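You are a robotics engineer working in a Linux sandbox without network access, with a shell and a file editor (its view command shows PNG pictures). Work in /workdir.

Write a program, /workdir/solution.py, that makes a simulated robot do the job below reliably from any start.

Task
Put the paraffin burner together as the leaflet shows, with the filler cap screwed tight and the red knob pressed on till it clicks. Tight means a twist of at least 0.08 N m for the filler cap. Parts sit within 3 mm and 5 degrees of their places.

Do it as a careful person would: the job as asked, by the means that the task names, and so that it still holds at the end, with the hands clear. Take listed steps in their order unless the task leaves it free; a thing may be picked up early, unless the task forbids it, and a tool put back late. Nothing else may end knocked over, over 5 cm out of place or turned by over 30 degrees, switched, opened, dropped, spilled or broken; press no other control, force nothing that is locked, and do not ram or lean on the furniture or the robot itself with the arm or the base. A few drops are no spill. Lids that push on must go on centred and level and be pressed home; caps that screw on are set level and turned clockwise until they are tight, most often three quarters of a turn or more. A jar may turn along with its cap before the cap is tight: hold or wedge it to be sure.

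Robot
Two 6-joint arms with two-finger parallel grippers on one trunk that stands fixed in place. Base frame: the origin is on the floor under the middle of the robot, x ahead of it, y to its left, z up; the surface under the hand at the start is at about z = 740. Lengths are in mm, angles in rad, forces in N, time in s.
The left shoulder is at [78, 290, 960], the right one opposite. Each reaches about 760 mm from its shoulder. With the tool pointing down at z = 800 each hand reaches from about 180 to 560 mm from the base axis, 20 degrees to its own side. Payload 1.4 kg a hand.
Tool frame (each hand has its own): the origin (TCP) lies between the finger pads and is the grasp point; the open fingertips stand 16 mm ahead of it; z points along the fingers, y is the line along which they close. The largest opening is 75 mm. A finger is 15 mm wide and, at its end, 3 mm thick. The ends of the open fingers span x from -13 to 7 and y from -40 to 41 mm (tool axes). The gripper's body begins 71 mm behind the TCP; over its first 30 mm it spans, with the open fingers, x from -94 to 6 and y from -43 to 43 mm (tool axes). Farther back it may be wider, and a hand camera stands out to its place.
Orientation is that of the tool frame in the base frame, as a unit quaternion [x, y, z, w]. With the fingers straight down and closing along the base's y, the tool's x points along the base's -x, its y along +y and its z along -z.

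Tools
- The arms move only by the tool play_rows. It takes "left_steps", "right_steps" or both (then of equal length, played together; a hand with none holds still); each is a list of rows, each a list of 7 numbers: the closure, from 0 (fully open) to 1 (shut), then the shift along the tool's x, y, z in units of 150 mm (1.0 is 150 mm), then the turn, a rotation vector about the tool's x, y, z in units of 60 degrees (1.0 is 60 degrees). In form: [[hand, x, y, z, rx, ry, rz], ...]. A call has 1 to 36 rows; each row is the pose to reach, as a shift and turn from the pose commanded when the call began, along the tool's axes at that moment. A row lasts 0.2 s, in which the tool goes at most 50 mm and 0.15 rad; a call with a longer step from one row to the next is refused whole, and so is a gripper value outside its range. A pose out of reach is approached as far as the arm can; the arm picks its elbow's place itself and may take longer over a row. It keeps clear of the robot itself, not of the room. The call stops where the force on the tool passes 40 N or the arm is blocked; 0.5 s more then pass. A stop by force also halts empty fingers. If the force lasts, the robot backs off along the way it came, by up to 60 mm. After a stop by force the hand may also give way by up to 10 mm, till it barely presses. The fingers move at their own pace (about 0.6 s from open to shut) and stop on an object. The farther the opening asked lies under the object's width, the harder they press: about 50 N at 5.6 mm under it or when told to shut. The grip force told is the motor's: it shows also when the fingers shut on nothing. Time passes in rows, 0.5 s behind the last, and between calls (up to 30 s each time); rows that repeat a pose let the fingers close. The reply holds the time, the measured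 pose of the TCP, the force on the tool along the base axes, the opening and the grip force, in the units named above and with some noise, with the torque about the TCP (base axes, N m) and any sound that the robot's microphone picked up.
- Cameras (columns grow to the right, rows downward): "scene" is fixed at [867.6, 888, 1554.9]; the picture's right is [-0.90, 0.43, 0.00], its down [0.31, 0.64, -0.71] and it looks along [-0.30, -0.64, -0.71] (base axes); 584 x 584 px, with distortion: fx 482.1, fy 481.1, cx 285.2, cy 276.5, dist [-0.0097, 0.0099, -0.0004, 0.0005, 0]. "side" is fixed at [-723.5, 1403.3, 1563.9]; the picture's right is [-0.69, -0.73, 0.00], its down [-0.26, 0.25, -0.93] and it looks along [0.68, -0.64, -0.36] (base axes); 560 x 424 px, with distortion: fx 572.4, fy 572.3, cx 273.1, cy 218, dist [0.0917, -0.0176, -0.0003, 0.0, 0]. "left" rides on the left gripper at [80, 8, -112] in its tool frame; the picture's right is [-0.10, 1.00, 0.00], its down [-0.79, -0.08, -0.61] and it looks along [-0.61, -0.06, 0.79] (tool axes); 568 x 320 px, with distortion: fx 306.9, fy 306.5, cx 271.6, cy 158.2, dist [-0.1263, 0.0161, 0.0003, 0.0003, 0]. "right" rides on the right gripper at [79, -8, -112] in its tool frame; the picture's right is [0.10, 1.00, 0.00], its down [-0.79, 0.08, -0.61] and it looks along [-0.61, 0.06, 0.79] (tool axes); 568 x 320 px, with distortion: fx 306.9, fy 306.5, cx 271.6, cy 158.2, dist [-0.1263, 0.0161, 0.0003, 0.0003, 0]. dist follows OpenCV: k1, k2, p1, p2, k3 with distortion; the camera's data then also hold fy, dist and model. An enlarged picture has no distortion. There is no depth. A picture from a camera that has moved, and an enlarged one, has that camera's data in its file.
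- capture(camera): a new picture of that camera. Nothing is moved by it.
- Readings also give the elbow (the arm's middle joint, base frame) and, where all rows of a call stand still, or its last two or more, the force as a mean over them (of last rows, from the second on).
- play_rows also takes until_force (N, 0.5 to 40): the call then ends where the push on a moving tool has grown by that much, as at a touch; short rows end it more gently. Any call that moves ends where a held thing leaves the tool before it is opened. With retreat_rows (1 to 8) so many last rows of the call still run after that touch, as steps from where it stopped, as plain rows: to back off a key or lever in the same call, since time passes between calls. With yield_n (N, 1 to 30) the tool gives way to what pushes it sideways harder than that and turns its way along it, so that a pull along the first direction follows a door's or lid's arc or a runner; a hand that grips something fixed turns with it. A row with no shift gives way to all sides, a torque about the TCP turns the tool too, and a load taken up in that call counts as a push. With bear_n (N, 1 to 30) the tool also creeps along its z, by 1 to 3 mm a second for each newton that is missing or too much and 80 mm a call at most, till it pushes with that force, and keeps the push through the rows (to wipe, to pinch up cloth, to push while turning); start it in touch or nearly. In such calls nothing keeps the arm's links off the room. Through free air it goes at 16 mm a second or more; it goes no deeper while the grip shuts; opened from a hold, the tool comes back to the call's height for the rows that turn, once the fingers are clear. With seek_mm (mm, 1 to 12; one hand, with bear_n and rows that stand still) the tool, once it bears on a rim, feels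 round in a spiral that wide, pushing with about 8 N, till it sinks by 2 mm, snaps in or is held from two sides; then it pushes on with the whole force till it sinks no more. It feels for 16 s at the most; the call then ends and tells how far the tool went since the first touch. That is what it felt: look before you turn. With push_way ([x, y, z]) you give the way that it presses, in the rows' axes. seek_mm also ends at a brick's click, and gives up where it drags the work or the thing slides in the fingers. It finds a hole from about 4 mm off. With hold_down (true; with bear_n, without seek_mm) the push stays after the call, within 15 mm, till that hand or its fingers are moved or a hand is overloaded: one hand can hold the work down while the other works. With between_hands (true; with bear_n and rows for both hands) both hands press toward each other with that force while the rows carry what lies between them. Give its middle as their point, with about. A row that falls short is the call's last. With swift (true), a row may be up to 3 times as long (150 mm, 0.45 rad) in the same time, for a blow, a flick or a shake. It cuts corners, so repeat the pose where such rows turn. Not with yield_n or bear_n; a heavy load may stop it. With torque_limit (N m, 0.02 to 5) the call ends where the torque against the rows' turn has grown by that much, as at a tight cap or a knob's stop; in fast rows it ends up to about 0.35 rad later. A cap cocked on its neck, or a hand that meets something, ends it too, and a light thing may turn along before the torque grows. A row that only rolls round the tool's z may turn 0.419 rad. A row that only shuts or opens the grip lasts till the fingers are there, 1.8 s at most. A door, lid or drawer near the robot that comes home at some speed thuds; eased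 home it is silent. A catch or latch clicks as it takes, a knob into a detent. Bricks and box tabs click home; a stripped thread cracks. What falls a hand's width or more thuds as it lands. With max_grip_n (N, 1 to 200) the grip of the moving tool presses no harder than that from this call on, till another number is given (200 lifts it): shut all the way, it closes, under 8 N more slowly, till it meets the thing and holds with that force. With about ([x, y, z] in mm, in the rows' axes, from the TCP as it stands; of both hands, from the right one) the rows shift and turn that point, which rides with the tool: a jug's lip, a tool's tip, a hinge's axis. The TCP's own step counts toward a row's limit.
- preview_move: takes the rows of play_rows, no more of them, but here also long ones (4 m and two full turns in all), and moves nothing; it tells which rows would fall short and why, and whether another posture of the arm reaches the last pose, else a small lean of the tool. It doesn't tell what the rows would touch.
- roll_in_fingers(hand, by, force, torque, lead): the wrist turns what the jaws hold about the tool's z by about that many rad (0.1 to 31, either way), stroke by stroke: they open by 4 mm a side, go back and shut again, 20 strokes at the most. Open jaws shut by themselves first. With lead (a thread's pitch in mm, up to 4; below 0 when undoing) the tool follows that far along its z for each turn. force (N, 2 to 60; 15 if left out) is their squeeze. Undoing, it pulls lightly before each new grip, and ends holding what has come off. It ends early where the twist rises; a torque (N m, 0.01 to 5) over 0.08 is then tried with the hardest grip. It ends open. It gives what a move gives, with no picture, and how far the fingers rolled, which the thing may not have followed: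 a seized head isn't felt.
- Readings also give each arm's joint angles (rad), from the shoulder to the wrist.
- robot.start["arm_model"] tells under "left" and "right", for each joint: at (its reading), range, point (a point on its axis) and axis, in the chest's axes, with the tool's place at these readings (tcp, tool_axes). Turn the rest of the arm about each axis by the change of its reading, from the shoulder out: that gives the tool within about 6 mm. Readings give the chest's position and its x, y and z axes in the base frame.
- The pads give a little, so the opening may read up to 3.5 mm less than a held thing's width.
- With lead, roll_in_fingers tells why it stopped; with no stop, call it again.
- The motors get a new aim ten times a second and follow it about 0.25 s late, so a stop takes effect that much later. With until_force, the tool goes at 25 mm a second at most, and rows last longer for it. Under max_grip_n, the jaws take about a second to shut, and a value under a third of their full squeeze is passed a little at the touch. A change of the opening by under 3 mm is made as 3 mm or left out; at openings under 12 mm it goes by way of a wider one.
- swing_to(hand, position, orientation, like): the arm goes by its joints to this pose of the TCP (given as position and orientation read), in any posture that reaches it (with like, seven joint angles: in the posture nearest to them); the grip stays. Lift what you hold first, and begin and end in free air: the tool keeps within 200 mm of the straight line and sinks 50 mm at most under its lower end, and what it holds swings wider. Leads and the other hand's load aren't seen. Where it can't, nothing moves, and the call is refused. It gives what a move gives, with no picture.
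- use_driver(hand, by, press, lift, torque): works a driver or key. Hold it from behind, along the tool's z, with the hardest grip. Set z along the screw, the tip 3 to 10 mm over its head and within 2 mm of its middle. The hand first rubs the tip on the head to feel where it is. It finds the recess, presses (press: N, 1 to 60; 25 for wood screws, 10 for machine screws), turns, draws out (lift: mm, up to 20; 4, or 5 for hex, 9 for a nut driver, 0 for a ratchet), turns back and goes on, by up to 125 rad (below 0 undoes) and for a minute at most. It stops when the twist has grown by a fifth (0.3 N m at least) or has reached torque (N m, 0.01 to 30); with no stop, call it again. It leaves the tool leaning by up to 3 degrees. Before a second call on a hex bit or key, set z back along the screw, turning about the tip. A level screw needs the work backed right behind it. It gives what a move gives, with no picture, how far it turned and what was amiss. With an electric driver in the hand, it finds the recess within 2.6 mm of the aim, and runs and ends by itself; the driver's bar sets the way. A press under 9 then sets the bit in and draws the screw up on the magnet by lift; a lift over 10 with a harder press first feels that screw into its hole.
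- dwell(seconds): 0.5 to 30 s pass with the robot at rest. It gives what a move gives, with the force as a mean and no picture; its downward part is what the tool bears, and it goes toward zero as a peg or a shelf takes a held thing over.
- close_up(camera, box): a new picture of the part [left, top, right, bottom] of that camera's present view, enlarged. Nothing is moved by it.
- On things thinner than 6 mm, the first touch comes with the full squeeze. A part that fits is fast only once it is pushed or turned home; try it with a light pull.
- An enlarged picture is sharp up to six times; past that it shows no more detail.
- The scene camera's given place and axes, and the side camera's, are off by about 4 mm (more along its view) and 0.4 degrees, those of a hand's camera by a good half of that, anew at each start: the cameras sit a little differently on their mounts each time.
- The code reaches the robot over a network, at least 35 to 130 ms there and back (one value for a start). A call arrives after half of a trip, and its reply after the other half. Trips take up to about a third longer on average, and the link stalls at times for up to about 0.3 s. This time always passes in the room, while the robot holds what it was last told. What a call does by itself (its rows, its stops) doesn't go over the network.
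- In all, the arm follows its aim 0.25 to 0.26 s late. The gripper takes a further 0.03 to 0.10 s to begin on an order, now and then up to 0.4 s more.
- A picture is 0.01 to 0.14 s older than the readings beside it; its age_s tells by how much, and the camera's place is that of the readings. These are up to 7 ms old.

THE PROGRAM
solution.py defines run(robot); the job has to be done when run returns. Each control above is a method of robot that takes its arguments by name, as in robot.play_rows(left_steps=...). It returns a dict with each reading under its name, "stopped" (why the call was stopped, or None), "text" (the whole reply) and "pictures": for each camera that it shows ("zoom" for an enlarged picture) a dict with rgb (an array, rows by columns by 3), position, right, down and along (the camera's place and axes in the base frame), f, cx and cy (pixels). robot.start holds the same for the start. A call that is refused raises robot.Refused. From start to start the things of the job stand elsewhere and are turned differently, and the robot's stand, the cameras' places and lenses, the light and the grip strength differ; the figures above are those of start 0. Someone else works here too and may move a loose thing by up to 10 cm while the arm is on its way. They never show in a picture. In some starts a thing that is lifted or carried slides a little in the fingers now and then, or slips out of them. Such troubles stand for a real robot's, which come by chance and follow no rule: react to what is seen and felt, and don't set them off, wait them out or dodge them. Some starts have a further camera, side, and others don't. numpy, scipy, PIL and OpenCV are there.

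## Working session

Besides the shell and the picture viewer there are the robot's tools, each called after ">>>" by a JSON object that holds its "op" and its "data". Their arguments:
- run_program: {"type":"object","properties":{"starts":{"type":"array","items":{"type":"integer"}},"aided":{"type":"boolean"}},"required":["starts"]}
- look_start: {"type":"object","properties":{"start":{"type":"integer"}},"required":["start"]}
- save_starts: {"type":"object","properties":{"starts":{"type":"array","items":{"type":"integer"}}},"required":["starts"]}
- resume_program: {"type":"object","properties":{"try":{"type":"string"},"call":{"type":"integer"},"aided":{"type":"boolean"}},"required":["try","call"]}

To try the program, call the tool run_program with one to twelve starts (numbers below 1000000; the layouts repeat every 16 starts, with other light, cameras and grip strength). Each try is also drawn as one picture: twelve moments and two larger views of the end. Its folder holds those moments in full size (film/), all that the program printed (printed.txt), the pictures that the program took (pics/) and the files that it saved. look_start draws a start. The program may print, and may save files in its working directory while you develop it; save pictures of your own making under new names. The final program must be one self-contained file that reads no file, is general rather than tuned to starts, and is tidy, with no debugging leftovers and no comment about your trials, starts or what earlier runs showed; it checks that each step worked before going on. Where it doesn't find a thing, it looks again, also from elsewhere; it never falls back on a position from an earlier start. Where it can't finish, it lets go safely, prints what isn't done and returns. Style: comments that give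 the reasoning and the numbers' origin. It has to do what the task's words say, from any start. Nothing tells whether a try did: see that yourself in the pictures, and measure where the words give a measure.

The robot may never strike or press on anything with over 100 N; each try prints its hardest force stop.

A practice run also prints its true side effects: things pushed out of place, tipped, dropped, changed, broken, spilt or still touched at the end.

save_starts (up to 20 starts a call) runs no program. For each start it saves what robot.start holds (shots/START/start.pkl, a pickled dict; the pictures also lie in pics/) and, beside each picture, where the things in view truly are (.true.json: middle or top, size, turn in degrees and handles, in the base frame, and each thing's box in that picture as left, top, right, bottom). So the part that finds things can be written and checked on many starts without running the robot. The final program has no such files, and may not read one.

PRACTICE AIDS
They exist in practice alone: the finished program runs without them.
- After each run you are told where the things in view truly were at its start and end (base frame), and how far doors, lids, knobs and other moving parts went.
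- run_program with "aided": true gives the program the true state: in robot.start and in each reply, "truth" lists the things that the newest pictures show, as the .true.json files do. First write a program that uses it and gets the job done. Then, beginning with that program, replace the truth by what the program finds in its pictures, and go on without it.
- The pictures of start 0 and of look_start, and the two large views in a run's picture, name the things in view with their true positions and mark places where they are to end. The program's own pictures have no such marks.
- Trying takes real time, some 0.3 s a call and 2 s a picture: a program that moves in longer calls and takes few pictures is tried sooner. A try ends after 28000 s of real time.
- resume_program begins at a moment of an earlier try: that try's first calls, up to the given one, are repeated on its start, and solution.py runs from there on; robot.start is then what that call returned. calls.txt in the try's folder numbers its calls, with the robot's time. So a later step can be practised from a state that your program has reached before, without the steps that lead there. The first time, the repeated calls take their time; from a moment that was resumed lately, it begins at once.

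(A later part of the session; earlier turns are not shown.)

View /workdir/v/a.png

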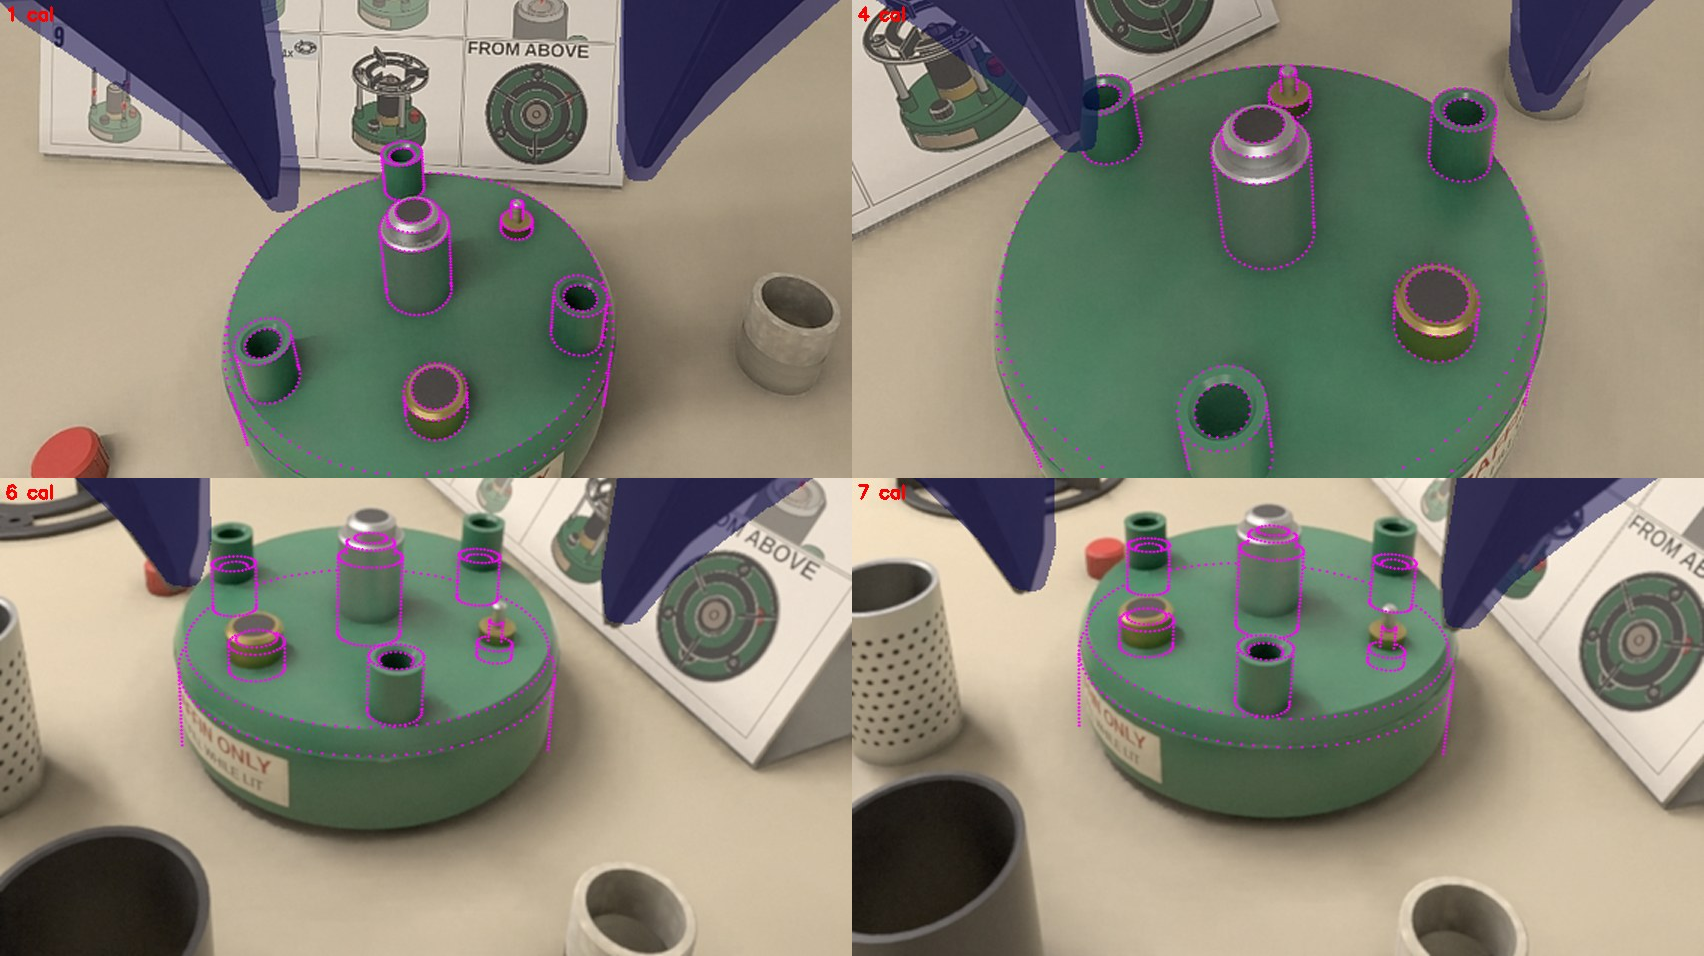

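```bash
cd /workdir; ls; wc -l src/* exp/*; cat src/a_kin.py src/b_vis.py
```

```text
dev.py
exp
layouts.pkl
mk.sh
pics
runs
shots
show.py
solution.py
src
start0
v
  112 src/a_kin.py
  295 src/b_vis.py
   51 src/c_parts.py
   56 src/d_cal.py
  210 src/e_arm.py
  157 src/f_room.py
  162 src/g_hands.py
   45 exp/base.py
   48 exp/dbg.py
   22 exp/e1.py
   30 exp/e2.py
   41 exp/e3.py
  113 exp/e4.py
  158 exp/e5.py
 1500 total
import numpy as np
import cv2
from scipy.sparse.csgraph import dijkstra
from scipy.spatial.distance import cdist
from scipy.spatial.transform import Rotation

TABLE = 740.0
UP = np.array([0.0, 0.0, 1.0])


class Trouble(Exception):
    """A step didn't work out; the text says why."""


# ---------------------------------------------------------------- geometry

def unit(v):
    v = np.asarray(v, float)
    return v / np.linalg.norm(v, axis=-1, keepdims=True)


def rot(v):
    return cv2.Rodrigues(np.asarray(v, float).reshape(3, 1))[0]


def rotvec(R):
    return Rotation.from_matrix(R).as_rotvec()


def pose(p=(0, 0, 0), R=None):
    T = np.eye(4)
    T[:3, 3] = p
    if R is not None:
        T[:3, :3] = R
    return T


def inv(T):
    return pose(-T[:3, :3].T @ T[:3, 3], T[:3, :3].T)


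def apply(T, points):
    return np.asarray(points, float) @ T[:3, :3].T + T[:3, 3]


def yawed(angle):
    return rot([0, 0, angle])


def heading_of(v):
    return np.arctan2(v[1], v[0])


def wrap(angle, period=2 * np.pi):
    return (angle + period / 2) % period - period / 2


def tool_axes(heading, pitch):
    """Fingers closing level, leaning out by pitch toward heading; the camera is on the near side."""
    return yawed(heading) @ rot([0, np.pi - pitch, 0])


# Link lengths, from robot.start["arm_model"] turned back to zero readings.
SHOULDER_Z, SHOULDER_OUT = 960.0, 20.0
UPPER_ARM, FOREARM, FOREARM_BEND = 264.0, np.hypot(245.0, 60.0), np.arctan2(60.0, 245.0)
WRIST_LINK, HAND_LENGTH, HAND_OFFSET = 74.0, 166.3, 44.0
LIMITS = np.array([[-2.583, 3.019], [-1.536, 2.059], [0.035, 3.054], [-1.536, 1.536], [0.035, 3.107], [-2.059, 2.059]])


class Chain:
    """Kinematics of one arm; side is +1 for the left and -1 for the right."""

    def __init__(self, side):
        self.side = side
        self.base = np.array([60.0, 300.0 * side, SHOULDER_Z])
        self.flange = np.array([[1.0, 0, 0], [0, 0, -side], [0, side, 0]])

    def frames(self, q):
        """Tool pose, and a point and the axis of each joint."""
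        s = self.side
        steps = [((0, 0, 0), (0, 0, -s)), ((SHOULDER_OUT, 0, 0), (0, 1, 0)), ((0, 0, UPPER_ARM), (0, 1, 0)),
                 ((-60.0, 0, 245.0), (0, 1, 0)), ((0, 0, WRIST_LINK), (-s, 0, 0)), ((0, 0, 0), (0, 1, 0))]
        p, R, points, axes = self.base, np.eye(3), [], []
        for (offset, axis), angle in zip(steps, q):
            p = p + R @ offset
            points.append(p)
            axes.append(R @ axis)
            R = R @ rot(np.multiply(axis, angle))
        R = R @ self.flange
        return pose(p + R @ [HAND_OFFSET, 0, HAND_LENGTH], R), np.array(points), np.array(axes)

    def tool(self, q):
        return self.frames(q)[0]

    def joints(self, T):
        """Elbow-up joint angles for a tool pose, or None when the arm is too short."""
        s, R = self.side, T[:3, :3]
        w = T[:3, 3] - R @ [HAND_OFFSET, 0, HAND_LENGTH] - self.base
        heading = heading_of(w)
        R = yawed(-heading) @ R
        q5 = np.arccos(np.clip(-s * R[1, 2], -1, 1))
        lean = np.arctan2(R[0, 2], R[2, 2]) % (2 * np.pi)
        rest = rot([s * q5, 0, 0]) @ rot([0, -lean, 0]) @ R @ self.flange.T
        out = np.hypot(w[0], w[1]) - SHOULDER_OUT - WRIST_LINK * np.sin(lean)
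        up = w[2] - WRIST_LINK * np.cos(lean)
        c = (out ** 2 + up ** 2 - UPPER_ARM ** 2 - FOREARM ** 2) / (2 * UPPER_ARM * FOREARM)
        if abs(c) > 1:
            return None
        bend = np.arccos(c)
        q2 = np.arctan2(out, up) - np.arctan2(FOREARM * np.sin(bend), UPPER_ARM + FOREARM * c)
        q3 = bend + FOREARM_BEND
        return np.array([-s * heading, q2, q3, wrap(lean - q2 - q3), q5, np.arctan2(rest[0, 2], rest[0, 0])])


# ---------------------------------------------------------------- shapes

class Shape:
    """A rigid set of turned bodies and blocks, with just enough to predict its edges and to keep clear of it."""

    def __init__(self, rings=(), circles=(), walls=(), lines=(), solids=()):
        self.rings = np.reshape(rings, (-1, 6))       # x, y, inner r, outer r, z0, z1: what hides things
        self.circles = np.reshape(circles, (-1, 4))   # x, y, z, r: creases that show as edges
        self.walls = np.reshape(walls, (-1, 5))       # x, y, r, z0, z1: cylinders that show an outline
        self.lines = np.reshape(lines, (-1, 6))       # both ends of a straight crease
        self.solids = np.reshape(solids, (-1, 7))     # middle, half sides and rounding of upright boxes

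    def __add__(self, other):
        return Shape(*(np.vstack(pair) for pair in zip(vars(self).values(), vars(other).values())))

    def at(self, x=0.0, y=0.0, z=0.0):
        return Shape(self.rings + [x, y, 0, 0, z, z], self.circles + [x, y, z, 0],
                     self.walls + [x, y, 0, z, z], self.lines + [x, y, z, x, y, z], self.solids + [x, y, z, 0, 0, 0, 0])

    def distance(self, points):
        """From each point to the nearest solid; negative inside."""
        d = np.abs(points[:, None] - self.solids[:, :3]) - self.solids[:, 3:6]
        out = np.hypot(np.maximum(d[..., 0], 0), np.maximum(d[..., 1], 0)) - self.solids[:, 6]
        inside = np.minimum(np.maximum(out, d[..., 2]), 0)
        return (np.hypot(np.maximum(out, 0), np.maximum(d[..., 2], 0)) + inside).min(1)

    def hides(self, points, eye, shrink=0.25):
        """Which points lie behind one of the rings, seen from eye."""
        if not len(self.rings):
            return np.zeros(len(points), bool)
        x, y, inner, outer, z0, z1 = self.rings.T[:, :, None]
        d = eye - points
        dz = np.where(np.abs(d[:, 2]) < 1e-6, 1e-6, d[:, 2])
        ta, tb = (z0 + shrink - points[:, 2]) / dz, (z1 - shrink - points[:, 2]) / dz
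        t0, t1 = np.maximum(np.minimum(ta, tb), 0), np.minimum(np.maximum(ta, tb), 1)
        px, py = points[:, 0] - x, points[:, 1] - y

        def radius(t):
            return np.hypot(px + t * d[:, 0], py + t * d[:, 1])
        nearest = np.clip(-(px * d[:, 0] + py * d[:, 1]) / (d[:, 0] ** 2 + d[:, 1] ** 2 + 1e-9), t0, t1)
        farthest = np.maximum(radius(t0), radius(t1))
        return ((t1 > t0) & (radius(nearest) < outer - shrink) & (farthest > inner + shrink)).any(0)

    def samples(self, eye, spacing):
        """Points along all edges, as seen from eye, and their tangents."""
        out = []
        for x, y, z, r in self.circles:
            n = int(np.clip(6.3 * r / spacing, 12, 120))
            a = (np.arange(n) + 0.5) * 2 * np.pi / n
            c, s = np.cos(a), np.sin(a)
            out.append((np.c_[x + r * c, y + r * s, np.full(n, z)], np.c_[-s, c, 0 * a]))
        straight = list(self.lines)
        for x, y, r, z0, z1 in self.walls:
            toward, half = np.arctan2(eye[1] - y, eye[0] - x), np.arccos(min(r / np.hypot(eye[0] - x, eye[1] - y), 1))
            for a in (toward - half, toward + half):
                straight.append([x + r * np.cos(a), y + r * np.sin(a), z0, x + r * np.cos(a), y + r * np.sin(a), z1])
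        for line in np.reshape(straight, (-1, 2, 3)):
            n = int(np.linalg.norm(line[1] - line[0]) / spacing) + 1
            t = (np.arange(n)[:, None] + 0.5) / n
            out.append((line[0] + t * (line[1] - line[0]), np.tile(unit(line[1] - line[0]), (n, 1))))
        return np.vstack([p for p, _ in out]), np.vstack([t for _, t in out])


def turned(levels, creases):
    """A turned body from its levels (z, bore radius, outer radius), foot first, and its creases (z, r)."""
    rings, walls, solids = [], [], []
    for (z0, in0, out0), (z1, in1, out1) in zip(levels, levels[1:]):
        if z1 > z0:
            n = 1 if (in0, out0) == (in1, out1) else int(np.ceil((z1 - z0) / 2))
            for k in range(n):
                t = np.array([k, k + 1]) / n
                bore = max(in0 + t * (in1 - in0))
                rings.append([0, 0, bore or -1, min(out0 + t * (out1 - out0)), *(z0 + t * (z1 - z0))])
            if out0 == out1 and z1 - z0 > 3:
                walls.append([0, 0, out0, z0 + 0.5, z1 - 0.5])
            solids.append([0, 0, (z0 + z1) / 2, 0, 0, (z1 - z0) / 2, max(out0, out1)])
    return Shape(rings, [(0, 0, z, r) for z, r in creases], walls, solids=solids)


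def block(low, high):
    return Shape(solids=np.r_[np.add(low, high) / 2, np.subtract(high, low) / 2, 0])


# ---------------------------------------------------------------- pictures

class View:
    """One picture with its camera; T is the camera's pose in the frame that things are sought in."""

    def __init__(self, picture, frame=np.eye(4)):
        axes = np.c_[picture["right"], picture["down"], picture["along"]]
        self.T = inv(frame) @ pose(picture["position"], Rotation.from_matrix(axes).as_matrix())
        self.f = np.array([picture["f"], picture.get("fy", picture["f"])])
        self.c = np.array([picture["cx"], picture["cy"]])
        self.rgb = np.ascontiguousarray(picture["rgb"])
        if "dist" in picture:
            K = np.array([[self.f[0], 0, self.c[0]], [0, self.f[1], self.c[1]], [0, 0, 1]])
            self.rgb = cv2.undistort(self.rgb, K, np.asarray(picture["dist"], float))
        self.size = np.array(self.rgb.shape[1::-1])
        self.free = np.ones(self.rgb.shape[:2], np.uint8)
        self.hiders = {}
        self.cache = {}

    def project(self, points):
        """Pixels and depths of points given in the frame."""
        p = (np.asarray(points, float) - self.T[:3, 3]) @ self.T[:3, :3]
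        return p[..., :2] / np.maximum(p[..., 2:], 1.0) * self.f + self.c, p[..., 2]

    def ray(self, uv):
        xy = (np.asarray(uv, float) - self.c) / self.f
        return unit(np.concatenate([xy, np.ones_like(xy[..., :1])], -1)) @ self.T[:3, :3].T

    def at_height(self, uv, z):
        d = self.ray(uv)
        return self.T[:3, 3] + d * ((z - self.T[2, 3]) / d[..., 2:])

    def sees(self, uv, border=2):
        ok = ((uv >= border) & (uv <= self.size - 1 - border)).all(-1)
        ij = np.clip(np.round(uv).astype(int), 0, self.size - 1)
        return ok & (self.free[ij[..., 1], ij[..., 0]] > 0)

    def mask(self, points, grow=0):
        """Leave out the part of the picture that a convex body covers."""
        hull = cv2.convexHull(np.clip(self.project(points)[0], -2e4, 2e4).astype(np.int32))
        cv2.fillConvexPoly(self.free, hull, 0)
        if grow >= 1:
            cv2.polylines(self.free, [hull], True, 0, int(2 * grow))

    def slopes(self, shrink, blur):
        """Colour gradients at a reduced size, in units of the faintest step that stands out from the grain.

        They are taken of the logarithm, so that dim and bright light give the same contrast.
        """
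        if (shrink, blur) not in self.cache:
            w, h = self.size // shrink
            image = np.log(self.rgb[:h * shrink, :w * shrink].astype(np.float32) + 30)
            image = cv2.GaussianBlur(cv2.resize(image, (w, h), interpolation=cv2.INTER_AREA), (0, 0), blur)
            gx, gy = (cv2.Sobel(image, cv2.CV_32F, *d, scale=max(blur, 0.8) * 2.5 / 8) for d in ((1, 0), (0, 1)))
            faint = float(np.clip(3.5 * np.percentile(np.linalg.norm(gx, axis=2), 30), 0.025, 0.06))
            self.cache[shrink, blur] = gx / faint, gy / faint
        return self.cache[shrink, blur]

    def edge_maps(self, shrink):
        """Edge strength in eight directions, less what clutter gives in any direction; ninth, where the view is free."""
        if shrink not in self.cache:
            gx, gy = self.slopes(shrink, 0.4)
            free = cv2.resize(self.free, gx.shape[1::-1], interpolation=cv2.INTER_NEAREST)
            slope = [np.linalg.norm(gx * np.cos(a) + gy * np.sin(a), axis=2) for a in np.arange(8) * np.pi / 8]
            maps = [cv2.GaussianBlur(clarity(slope[k] / 1.5, slope[k - 4] / 1.5), (0, 0), 0.6) for k in range(8)]
            clutter = cv2.GaussianBlur(np.mean(maps, 0), (0, 0), 2.5)
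            self.cache[shrink] = np.pad(np.array([(m - clutter) * free for m in maps] + [free]), ((0, 0), (1, 1), (1, 1)))
        return self.cache[shrink]

    def edges(self, shape, T, spacing, beyond=False):
        """A shape's edge points that show (or lie beyond the picture): in its frame, in pixels, and their normals."""
        eye = apply(inv(T), self.T[:3, 3])
        points, tangents = shape.samples(eye, spacing)
        uv, depth = self.project(apply(T, points))
        keep = (self.sees(uv) | beyond) & (depth > 20)
        keep[keep] = ~shape.hides(points[keep], eye)
        for thing, P in self.hiders.items():
            keep[keep] = ~thing.shape.hides(apply(inv(P) @ T, points[keep]), apply(inv(P), self.T[:3, 3]), -1.0)
        points, uv = points[keep], uv[keep]
        along = self.project(apply(T, points + 0.1 * tangents[keep]))[0] - uv
        return points, uv, unit(along[:, ::-1] * [1, -1] + 1e-12)


def clarity(across, along):
    """0 to 1: how clearly there is an edge in the expected direction, from the slopes across and along it."""
    step = np.maximum(across - 1.5 * along, 0)
    return step ** 2 / (step ** 2 + 1)


def find_edges(view, uv, normal, reach):
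    """Offset of the nearest clear edge along each normal, within reach pixels, and its weight."""
    blur = 1.0 if reach < 5 else 1.5 if reach < 12 else 2.5
    step = blur / 2
    offsets = np.arange(-int(reach / step) - 1, int(reach / step) + 2) * step
    grid = uv[:, None] + offsets[None, :, None] * normal[:, None]
    # The mean of three places along the edge has less grain.
    beside = 2 * blur * normal[:, None, ::-1] * [1, -1]
    gx, gy = (np.mean([cv2.remap(g, (grid + k * beside).astype(np.float32), None, cv2.INTER_CUBIC) for k in (-1, 0, 1)], 0)
              for g in view.slopes(1, blur))
    nx, ny = normal.T[:, :, None, None]
    across, along = np.linalg.norm(gx * nx + gy * ny, axis=2) * view.sees(grid, 1), np.linalg.norm(gx * ny - gy * nx, axis=2)
    left, mid, right = across[:, :-2], across[:, 1:-1], across[:, 2:]
    weight = clarity(mid, along[:, 1:-1]) * ((mid >= left) & (mid > right) & (left * right > 0))
    best = np.argmax(weight * np.exp(-2 * (offsets[1:-1] / reach) ** 2), 1)
    left, mid, right, weight = (a[np.arange(len(uv)), best] for a in (left, mid, right, weight))
    peak = np.clip(0.5 * (left - right) / np.minimum(left - 2 * mid + right, -1e-9), -1, 1)
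    return offsets[1:-1][best] + step * peak, weight


def moved(T, twist):
    """T after a shift and a turn, both along its own axes."""
    return T @ pose(twist[:3], rot(twist[3:]))


def twist_between(A, B):
    D = inv(A) @ B
    return np.r_[D[:3, 3], rotvec(D[:3, :3])]


def spread(shift, tilt, spin, pivot=(0, 0, 0)):
    """Covariance of a pose from its doubts: in mm at the pivot, in degrees about level axes and about its own z."""
    lever = np.eye(6)
    lever[:3, 3:] = np.cross(np.eye(3), pivot)
    doubts = np.r_[np.broadcast_to(shift, 3), np.radians(np.r_[np.broadcast_to(tilt, 2), spin])]
    return (lever * doubts ** 2) @ lever.T


class Fit:
    def __init__(self, T, support=0.0, count=0, cov=None):
        self.T, self.support, self.count, self.cov = T, support, count, cov


def refine(views, shape, T, expected, cov, reaches=(1.5, 1.0, 0.6, 0.6), spacing=2.0):
    """Pull the shape's edges onto the picture's, within a shrinking reach (mm); expected and cov are the prior."""
    prior = np.linalg.inv(cov)
    for reach in reaches:
        found = []
        for view in views:
            points, uv, normal = view.edges(shape, T, spacing)
            if len(points):
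                depth = view.project(apply(T, points))[1]
                pixels = max(reach * view.f[0] / np.median(depth), 2.0)
                offset, weight = find_edges(view, uv, normal, pixels)
                found.append((view, points, uv + offset[:, None] * normal, normal, weight, pixels))
        if not found:
            return Fit(T)
        for _ in range(3):
            H, g, hits = prior.copy(), prior @ twist_between(T, expected), []
            for view, points, target, normal, weight, pixels in found:
                uv, depth = view.project(apply(T, points))
                miss = ((target - uv) * normal).sum(1)
                n = normal * view.f / depth[:, None]
                pull = np.c_[n, -(n * (uv - view.c) / view.f).sum(1)] @ view.T[:3, :3].T @ T[:3, :3]
                J = np.c_[pull, np.cross(points, pull)]
                hits.append(weight / (1 + (miss / (0.4 * pixels)) ** 2) ** 2)
                w = hits[-1] / pixels ** 2
                H += J.T @ (J * w[:, None])
                g += J.T @ (w * miss)
            T = moved(T, np.linalg.solve(H, g))
    hits = np.concatenate(hits)
    return Fit(T, float(hits.mean()), len(hits), np.linalg.inv(H))


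def scan(views, shape, T, shifts, grain):
    """For each shift of T, how well the shape's edges lie on those of the pictures, to within about grain mm."""
    total, seen, count = np.zeros(len(shifts)), np.zeros(len(shifts)), 0
    for view in views:
        points, _, normal = view.edges(shape, T, 3 * grain, beyond=True)
        if len(points):
            keep = np.linspace(0, len(points) - 1, min(len(points), 300)).astype(int)
            p = apply(inv(view.T) @ T, points[keep]).astype(np.float32)
            shrink = max(1, int(round(grain * view.f[0] / np.median(p[:, 2]))))
            maps = view.edge_maps(shrink)
            x, y, z = p.T[:, None] + (shifts @ view.T[:3, :3]).astype(np.float32).T[:, :, None]
            u, v = (np.clip((a / np.maximum(z, 1) * float(f) + float(c + 0.5)) / shrink + 1, 0, n - 1).astype(np.int32)
                    for a, f, c, n in zip((x, y), view.f, view.c, maps.shape[:0:-1]))
            direction = np.round(heading_of(normal[keep].T) * 8 / np.pi).astype(int) % 8
            total += maps[direction, v, u].sum(1)
            seen += maps[8, v, u].sum(1)
            count += len(keep)
    return total / np.maximum(seen, max(0.5 * min(count, seen.max()), 25))


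def lattice(reach, grain):
    """Points grain apart in an ellipsoid with these half axes."""
    reach = np.broadcast_to(reach, 3)
    axes = [np.arange(-int(r / grain), int(r / grain) + 1) * grain for r in reach]
    points = np.stack(np.meshgrid(*axes), -1).reshape(-1, 3)
    return points[np.linalg.norm(points / np.maximum(reach, 1e-6), axis=1) < 1.15]


def peaks(scores, points, apart, count):
    """Indices of the best scores whose points are apart from each other."""
    found, scores = [], scores.copy()
    while len(found) < count and scores.max() > 0:
        found.append(np.argmax(scores))
        scores[np.linalg.norm(points - points[found[-1]], axis=1) < apart] = 0
    return found


def locate(views, shape, T, reach, cov, variants=(np.eye(4),), grain=0.8, tries=3):
    """The best fit of a shape within reach mm (along its axes) of T, or of one of these variants of T."""
    shifts, found = lattice(reach, grain) @ T[:3, :3].T, []
    for V in variants:
        scores = scan(views, shape, T @ V, shifts, grain)
        found += [(scores[k], pose(shifts[k]) @ T @ V) for k in peaks(scores, shifts, 3 * grain, tries)]
    found.sort(key=lambda guess: -guess[0])
    reaches = [r for r in (6.0, 4.0, 2.5) if r <= 2 * grain] + [1.5, 1.0, 0.6, 0.6]
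    fits = [refine(views, shape, G, T, cov, reaches) for _, G in found[:tries]]
    return max(fits, key=lambda fit: fit.support, default=Fit(T))
```

```bash
cd /workdir; cat src/c_parts.py src/d_cal.py
```

```text
# ---------------------------------------------------------------- the burner
# All sizes were measured in enlarged pictures; z counts from each thing's foot.

def around(radius, degrees):
    return radius * np.array([np.cos(np.radians(degrees)), np.sin(np.radians(degrees))])


def tube(bore, radius, height):
    return turned([(0, bore, radius), (height, bore, radius)], [(0, radius), (height - 0.3, radius), (height, bore)])


def button(radius, height, chamfer):
    return turned([(0, 0, radius), (height - chamfer, 0, radius), (height, 0, radius - chamfer)],
                  [(0, radius), (height - chamfer, radius), (height, radius - chamfer)])


def slab(x0, x1, y, z0, z1, degrees=0):
    """The top and upright edges of a block that spans x0 to x1 and -y to y, turned about z."""
    corners = apply(pose(R=yawed(np.radians(degrees))), [(x0, -y, z1), (x1, -y, z1), (x1, y, z1), (x0, y, z1)])
    return Shape(lines=[np.r_[a, b] for a, b in zip(corners, np.roll(corners, 1, 0))]
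                 + [np.r_[a, a[:2], z0] for a in corners])


SOCKETS = [around(74.0, a) for a in (60, 180, 300)]
NECK, SPINDLE = around(62.0, 240), around(62.0, 0)
FINS = (0, 120, 240)
TANK_BODY = turned([(4, 0, 89.4), (44.8, 0, 89.4), (55, 0, 85.9)], [(44.8, 89.4), (55, 85.9)])
WICK_TUBE = turned([(55, 0, 15.1), (94, 0, 15.1), (94, 0, 11.3), (100.9, 0, 11.3), (103, 0, 9.6)],
                   [(55, 15.1), (93.8, 15.1), (100.9, 11.3), (103, 7.6)])
SOCKET = turned([(55, 6.8, 10.9), (77.4, 6.8, 10.9), (78.9, 8.1, 10.9)], [(55, 10.9), (78.9, 10.9), (77.4, 6.8)])
FILLER_NECK = turned([(55, 0, 12), (67.3, 0, 12), (69, 0, 10.3)], [(55, 12), (67.3, 12), (69.1, 8.8)]).at(*NECK)
KNOB_SPINDLE = turned([(55, 0, 8), (61, 0, 8), (61, 0, 3), (72.3, 0, 3)], [(55, 8), (61, 8), (71.8, 3)]).at(*SPINDLE)
TANK = sum((SOCKET.at(*s) for s in SOCKETS), TANK_BODY + WICK_TUBE + FILLER_NECK + KNOB_SPINDLE)

KNOB, CAP = button(12.9, 19.0, 2.0), button(15.8, 18.2, 1.5)
WICK = turned([(0, 15.4, 19), (44, 15.4, 19)], [(0, 19), (22, 19), (43.8, 19), (43.8, 15.4)])
COLLAR = turned([(0, 19.5, 29.8), (22, 19.5, 29.8), (22, 19.5, 26.4), (27, 19.5, 26.4), (28, 19.5, 25.4),
                 (28, 19.5, 22.1), (35, 19.5, 22.1), (36, 19.5, 21.1)],
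                [(0, 29.8), (22, 29.8), (22, 26.4), (27, 26.4), (28, 22.1), (35, 22.1), (36.2, 19.5)])
NARROW, WIDE, JACKET = tube(12.5, 14.7, 66.0), tube(23.4, 25.4, 80.4), tube(27.6, 29.8, 80.0)
SPREADER = turned([(0, 0, 9), (2, 0, 11.3), (10, 0, 11.3), (10, 0, 20), (12.1, 0, 20), (13, 0, 19), (13, 0, 7),
                   (26.5, 0, 7), (28, 0, 5.5)], [(10, 20), (12.1, 20), (13, 7), (26.5, 7)])
LEG = turned([(0, 0, 6.4), (127, 0, 6.4), (127, 0, 3.4), (136, 0, 3.4), (139, 0, 1.6)], [(127, 6.4), (127, 3.4), (138.5, 1.6)])
STAND = sum([turned([(0, 3.85, 11.3), (6.3, 3.85, 11.3)], [(6.3, 3.85), (6.3, 11.3)]).at(*s) for s in SOCKETS]
            + [turned([(0, a, b), (5.2, a, b)], [(0, a), (0, b), (5.2, a), (5.2, b)]) for a, b in ((46, 63.8), (84, 93.8))]
            + [slab(36.3, 93.8, 2.65, 5.2, 24.8, a) for a in FINS],
            Shape(solids=[(*around(r, a), 15, 0, 0, 10, 2.65) for a in FINS for r in (39, 52, 65, 78, 91)]))
HOLDER = slab(-78, 78, 28, 0, 32) + block((-78, -28, 0), (78, 28, 32))
PLATE = block((-85, -432, 805), (165, 432, 860))      # what the arms stand on, in the base frame


# ---------------------------------------------------------------- calibration

class Calibration:
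    """Kalman filter on what the readings don't know, fed with sightings of the tank from the hands.

    State: for each arm six joint offsets and the camera's seat (six), then the tank's x, y and turn, the table's z.
    """
    PLAY = np.radians([0.15, 0.1, 0.1, 0.1, 0.12, 0.12])   # the gears' play, new at every pose
    TANK_DOUBT = np.array([60.0, 60.0, 0.3]) ** 2

    def __init__(self):
        self.x = np.r_[np.zeros(27), TABLE]
        # The task's figures: 2 to 6 degrees at the hand (mostly the wrist's), 2 mm and 0.25 degrees at the camera.
        arm = np.r_[np.radians([1, 1, 1, 2.5, 2.5, 2.5]), [2.0] * 3, np.radians([0.25] * 3)] ** 2
        self.P = np.diag(np.r_[arm, arm, self.TANK_DOUBT, 3.0 ** 2])
        self.sightings = 0

    @property
    def table(self):
        return self.x[27]

    def tank(self, x=None):
        x = self.x if x is None else x
        return pose(x[[24, 25, 27]], yawed(x[26]))

    def forget_tank(self, T):
        self.x[24:27] = T[0, 3], T[1, 3], heading_of(T[:, 0])
        self.P[24:27], self.P[:, 24:27] = 0, 0
        self.P[24:27, 24:27] = np.diag(self.TANK_DOUBT)

    def update(self, arm, seen, cov):
        """Take in the tank's pose in the frame of an arm's camera."""
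        def camera(x):
            return arm.chain.tool(arm.q + x[arm.slots][:6]) @ moved(arm.given_mount, x[arm.slots][6:])

        def miss(x):
            return twist_between(seen, inv(camera(x)) @ self.tank(x))
        for fresh in (self.sightings == 0, True):
            if fresh:
                self.forget_tank(camera(self.x) @ seen)
            x = self.x
            for _ in range(3):
                r = miss(x)
                H = np.array([(miss(x + d) - r) / 1e-5 for d in np.eye(len(x)) * 1e-5]).T
                play = H[:, arm.slots][:, :6] * self.PLAY
                S = H @ self.P @ H.T + play @ play.T + cov + spread(0.4, 0.05, 0.05)
                gain, surprise = self.P @ H.T @ np.linalg.inv(S), H @ (x - self.x) - r
                x = self.x + gain @ surprise
            # Six degrees of freedom: over 25 means that the tank was moved, or else that the sighting is wrong.
            if surprise @ np.linalg.solve(S, surprise) < 25:
                self.x, self.P = x, self.P - gain @ S @ gain.T
                self.sightings += 1
                return True
        return False
```

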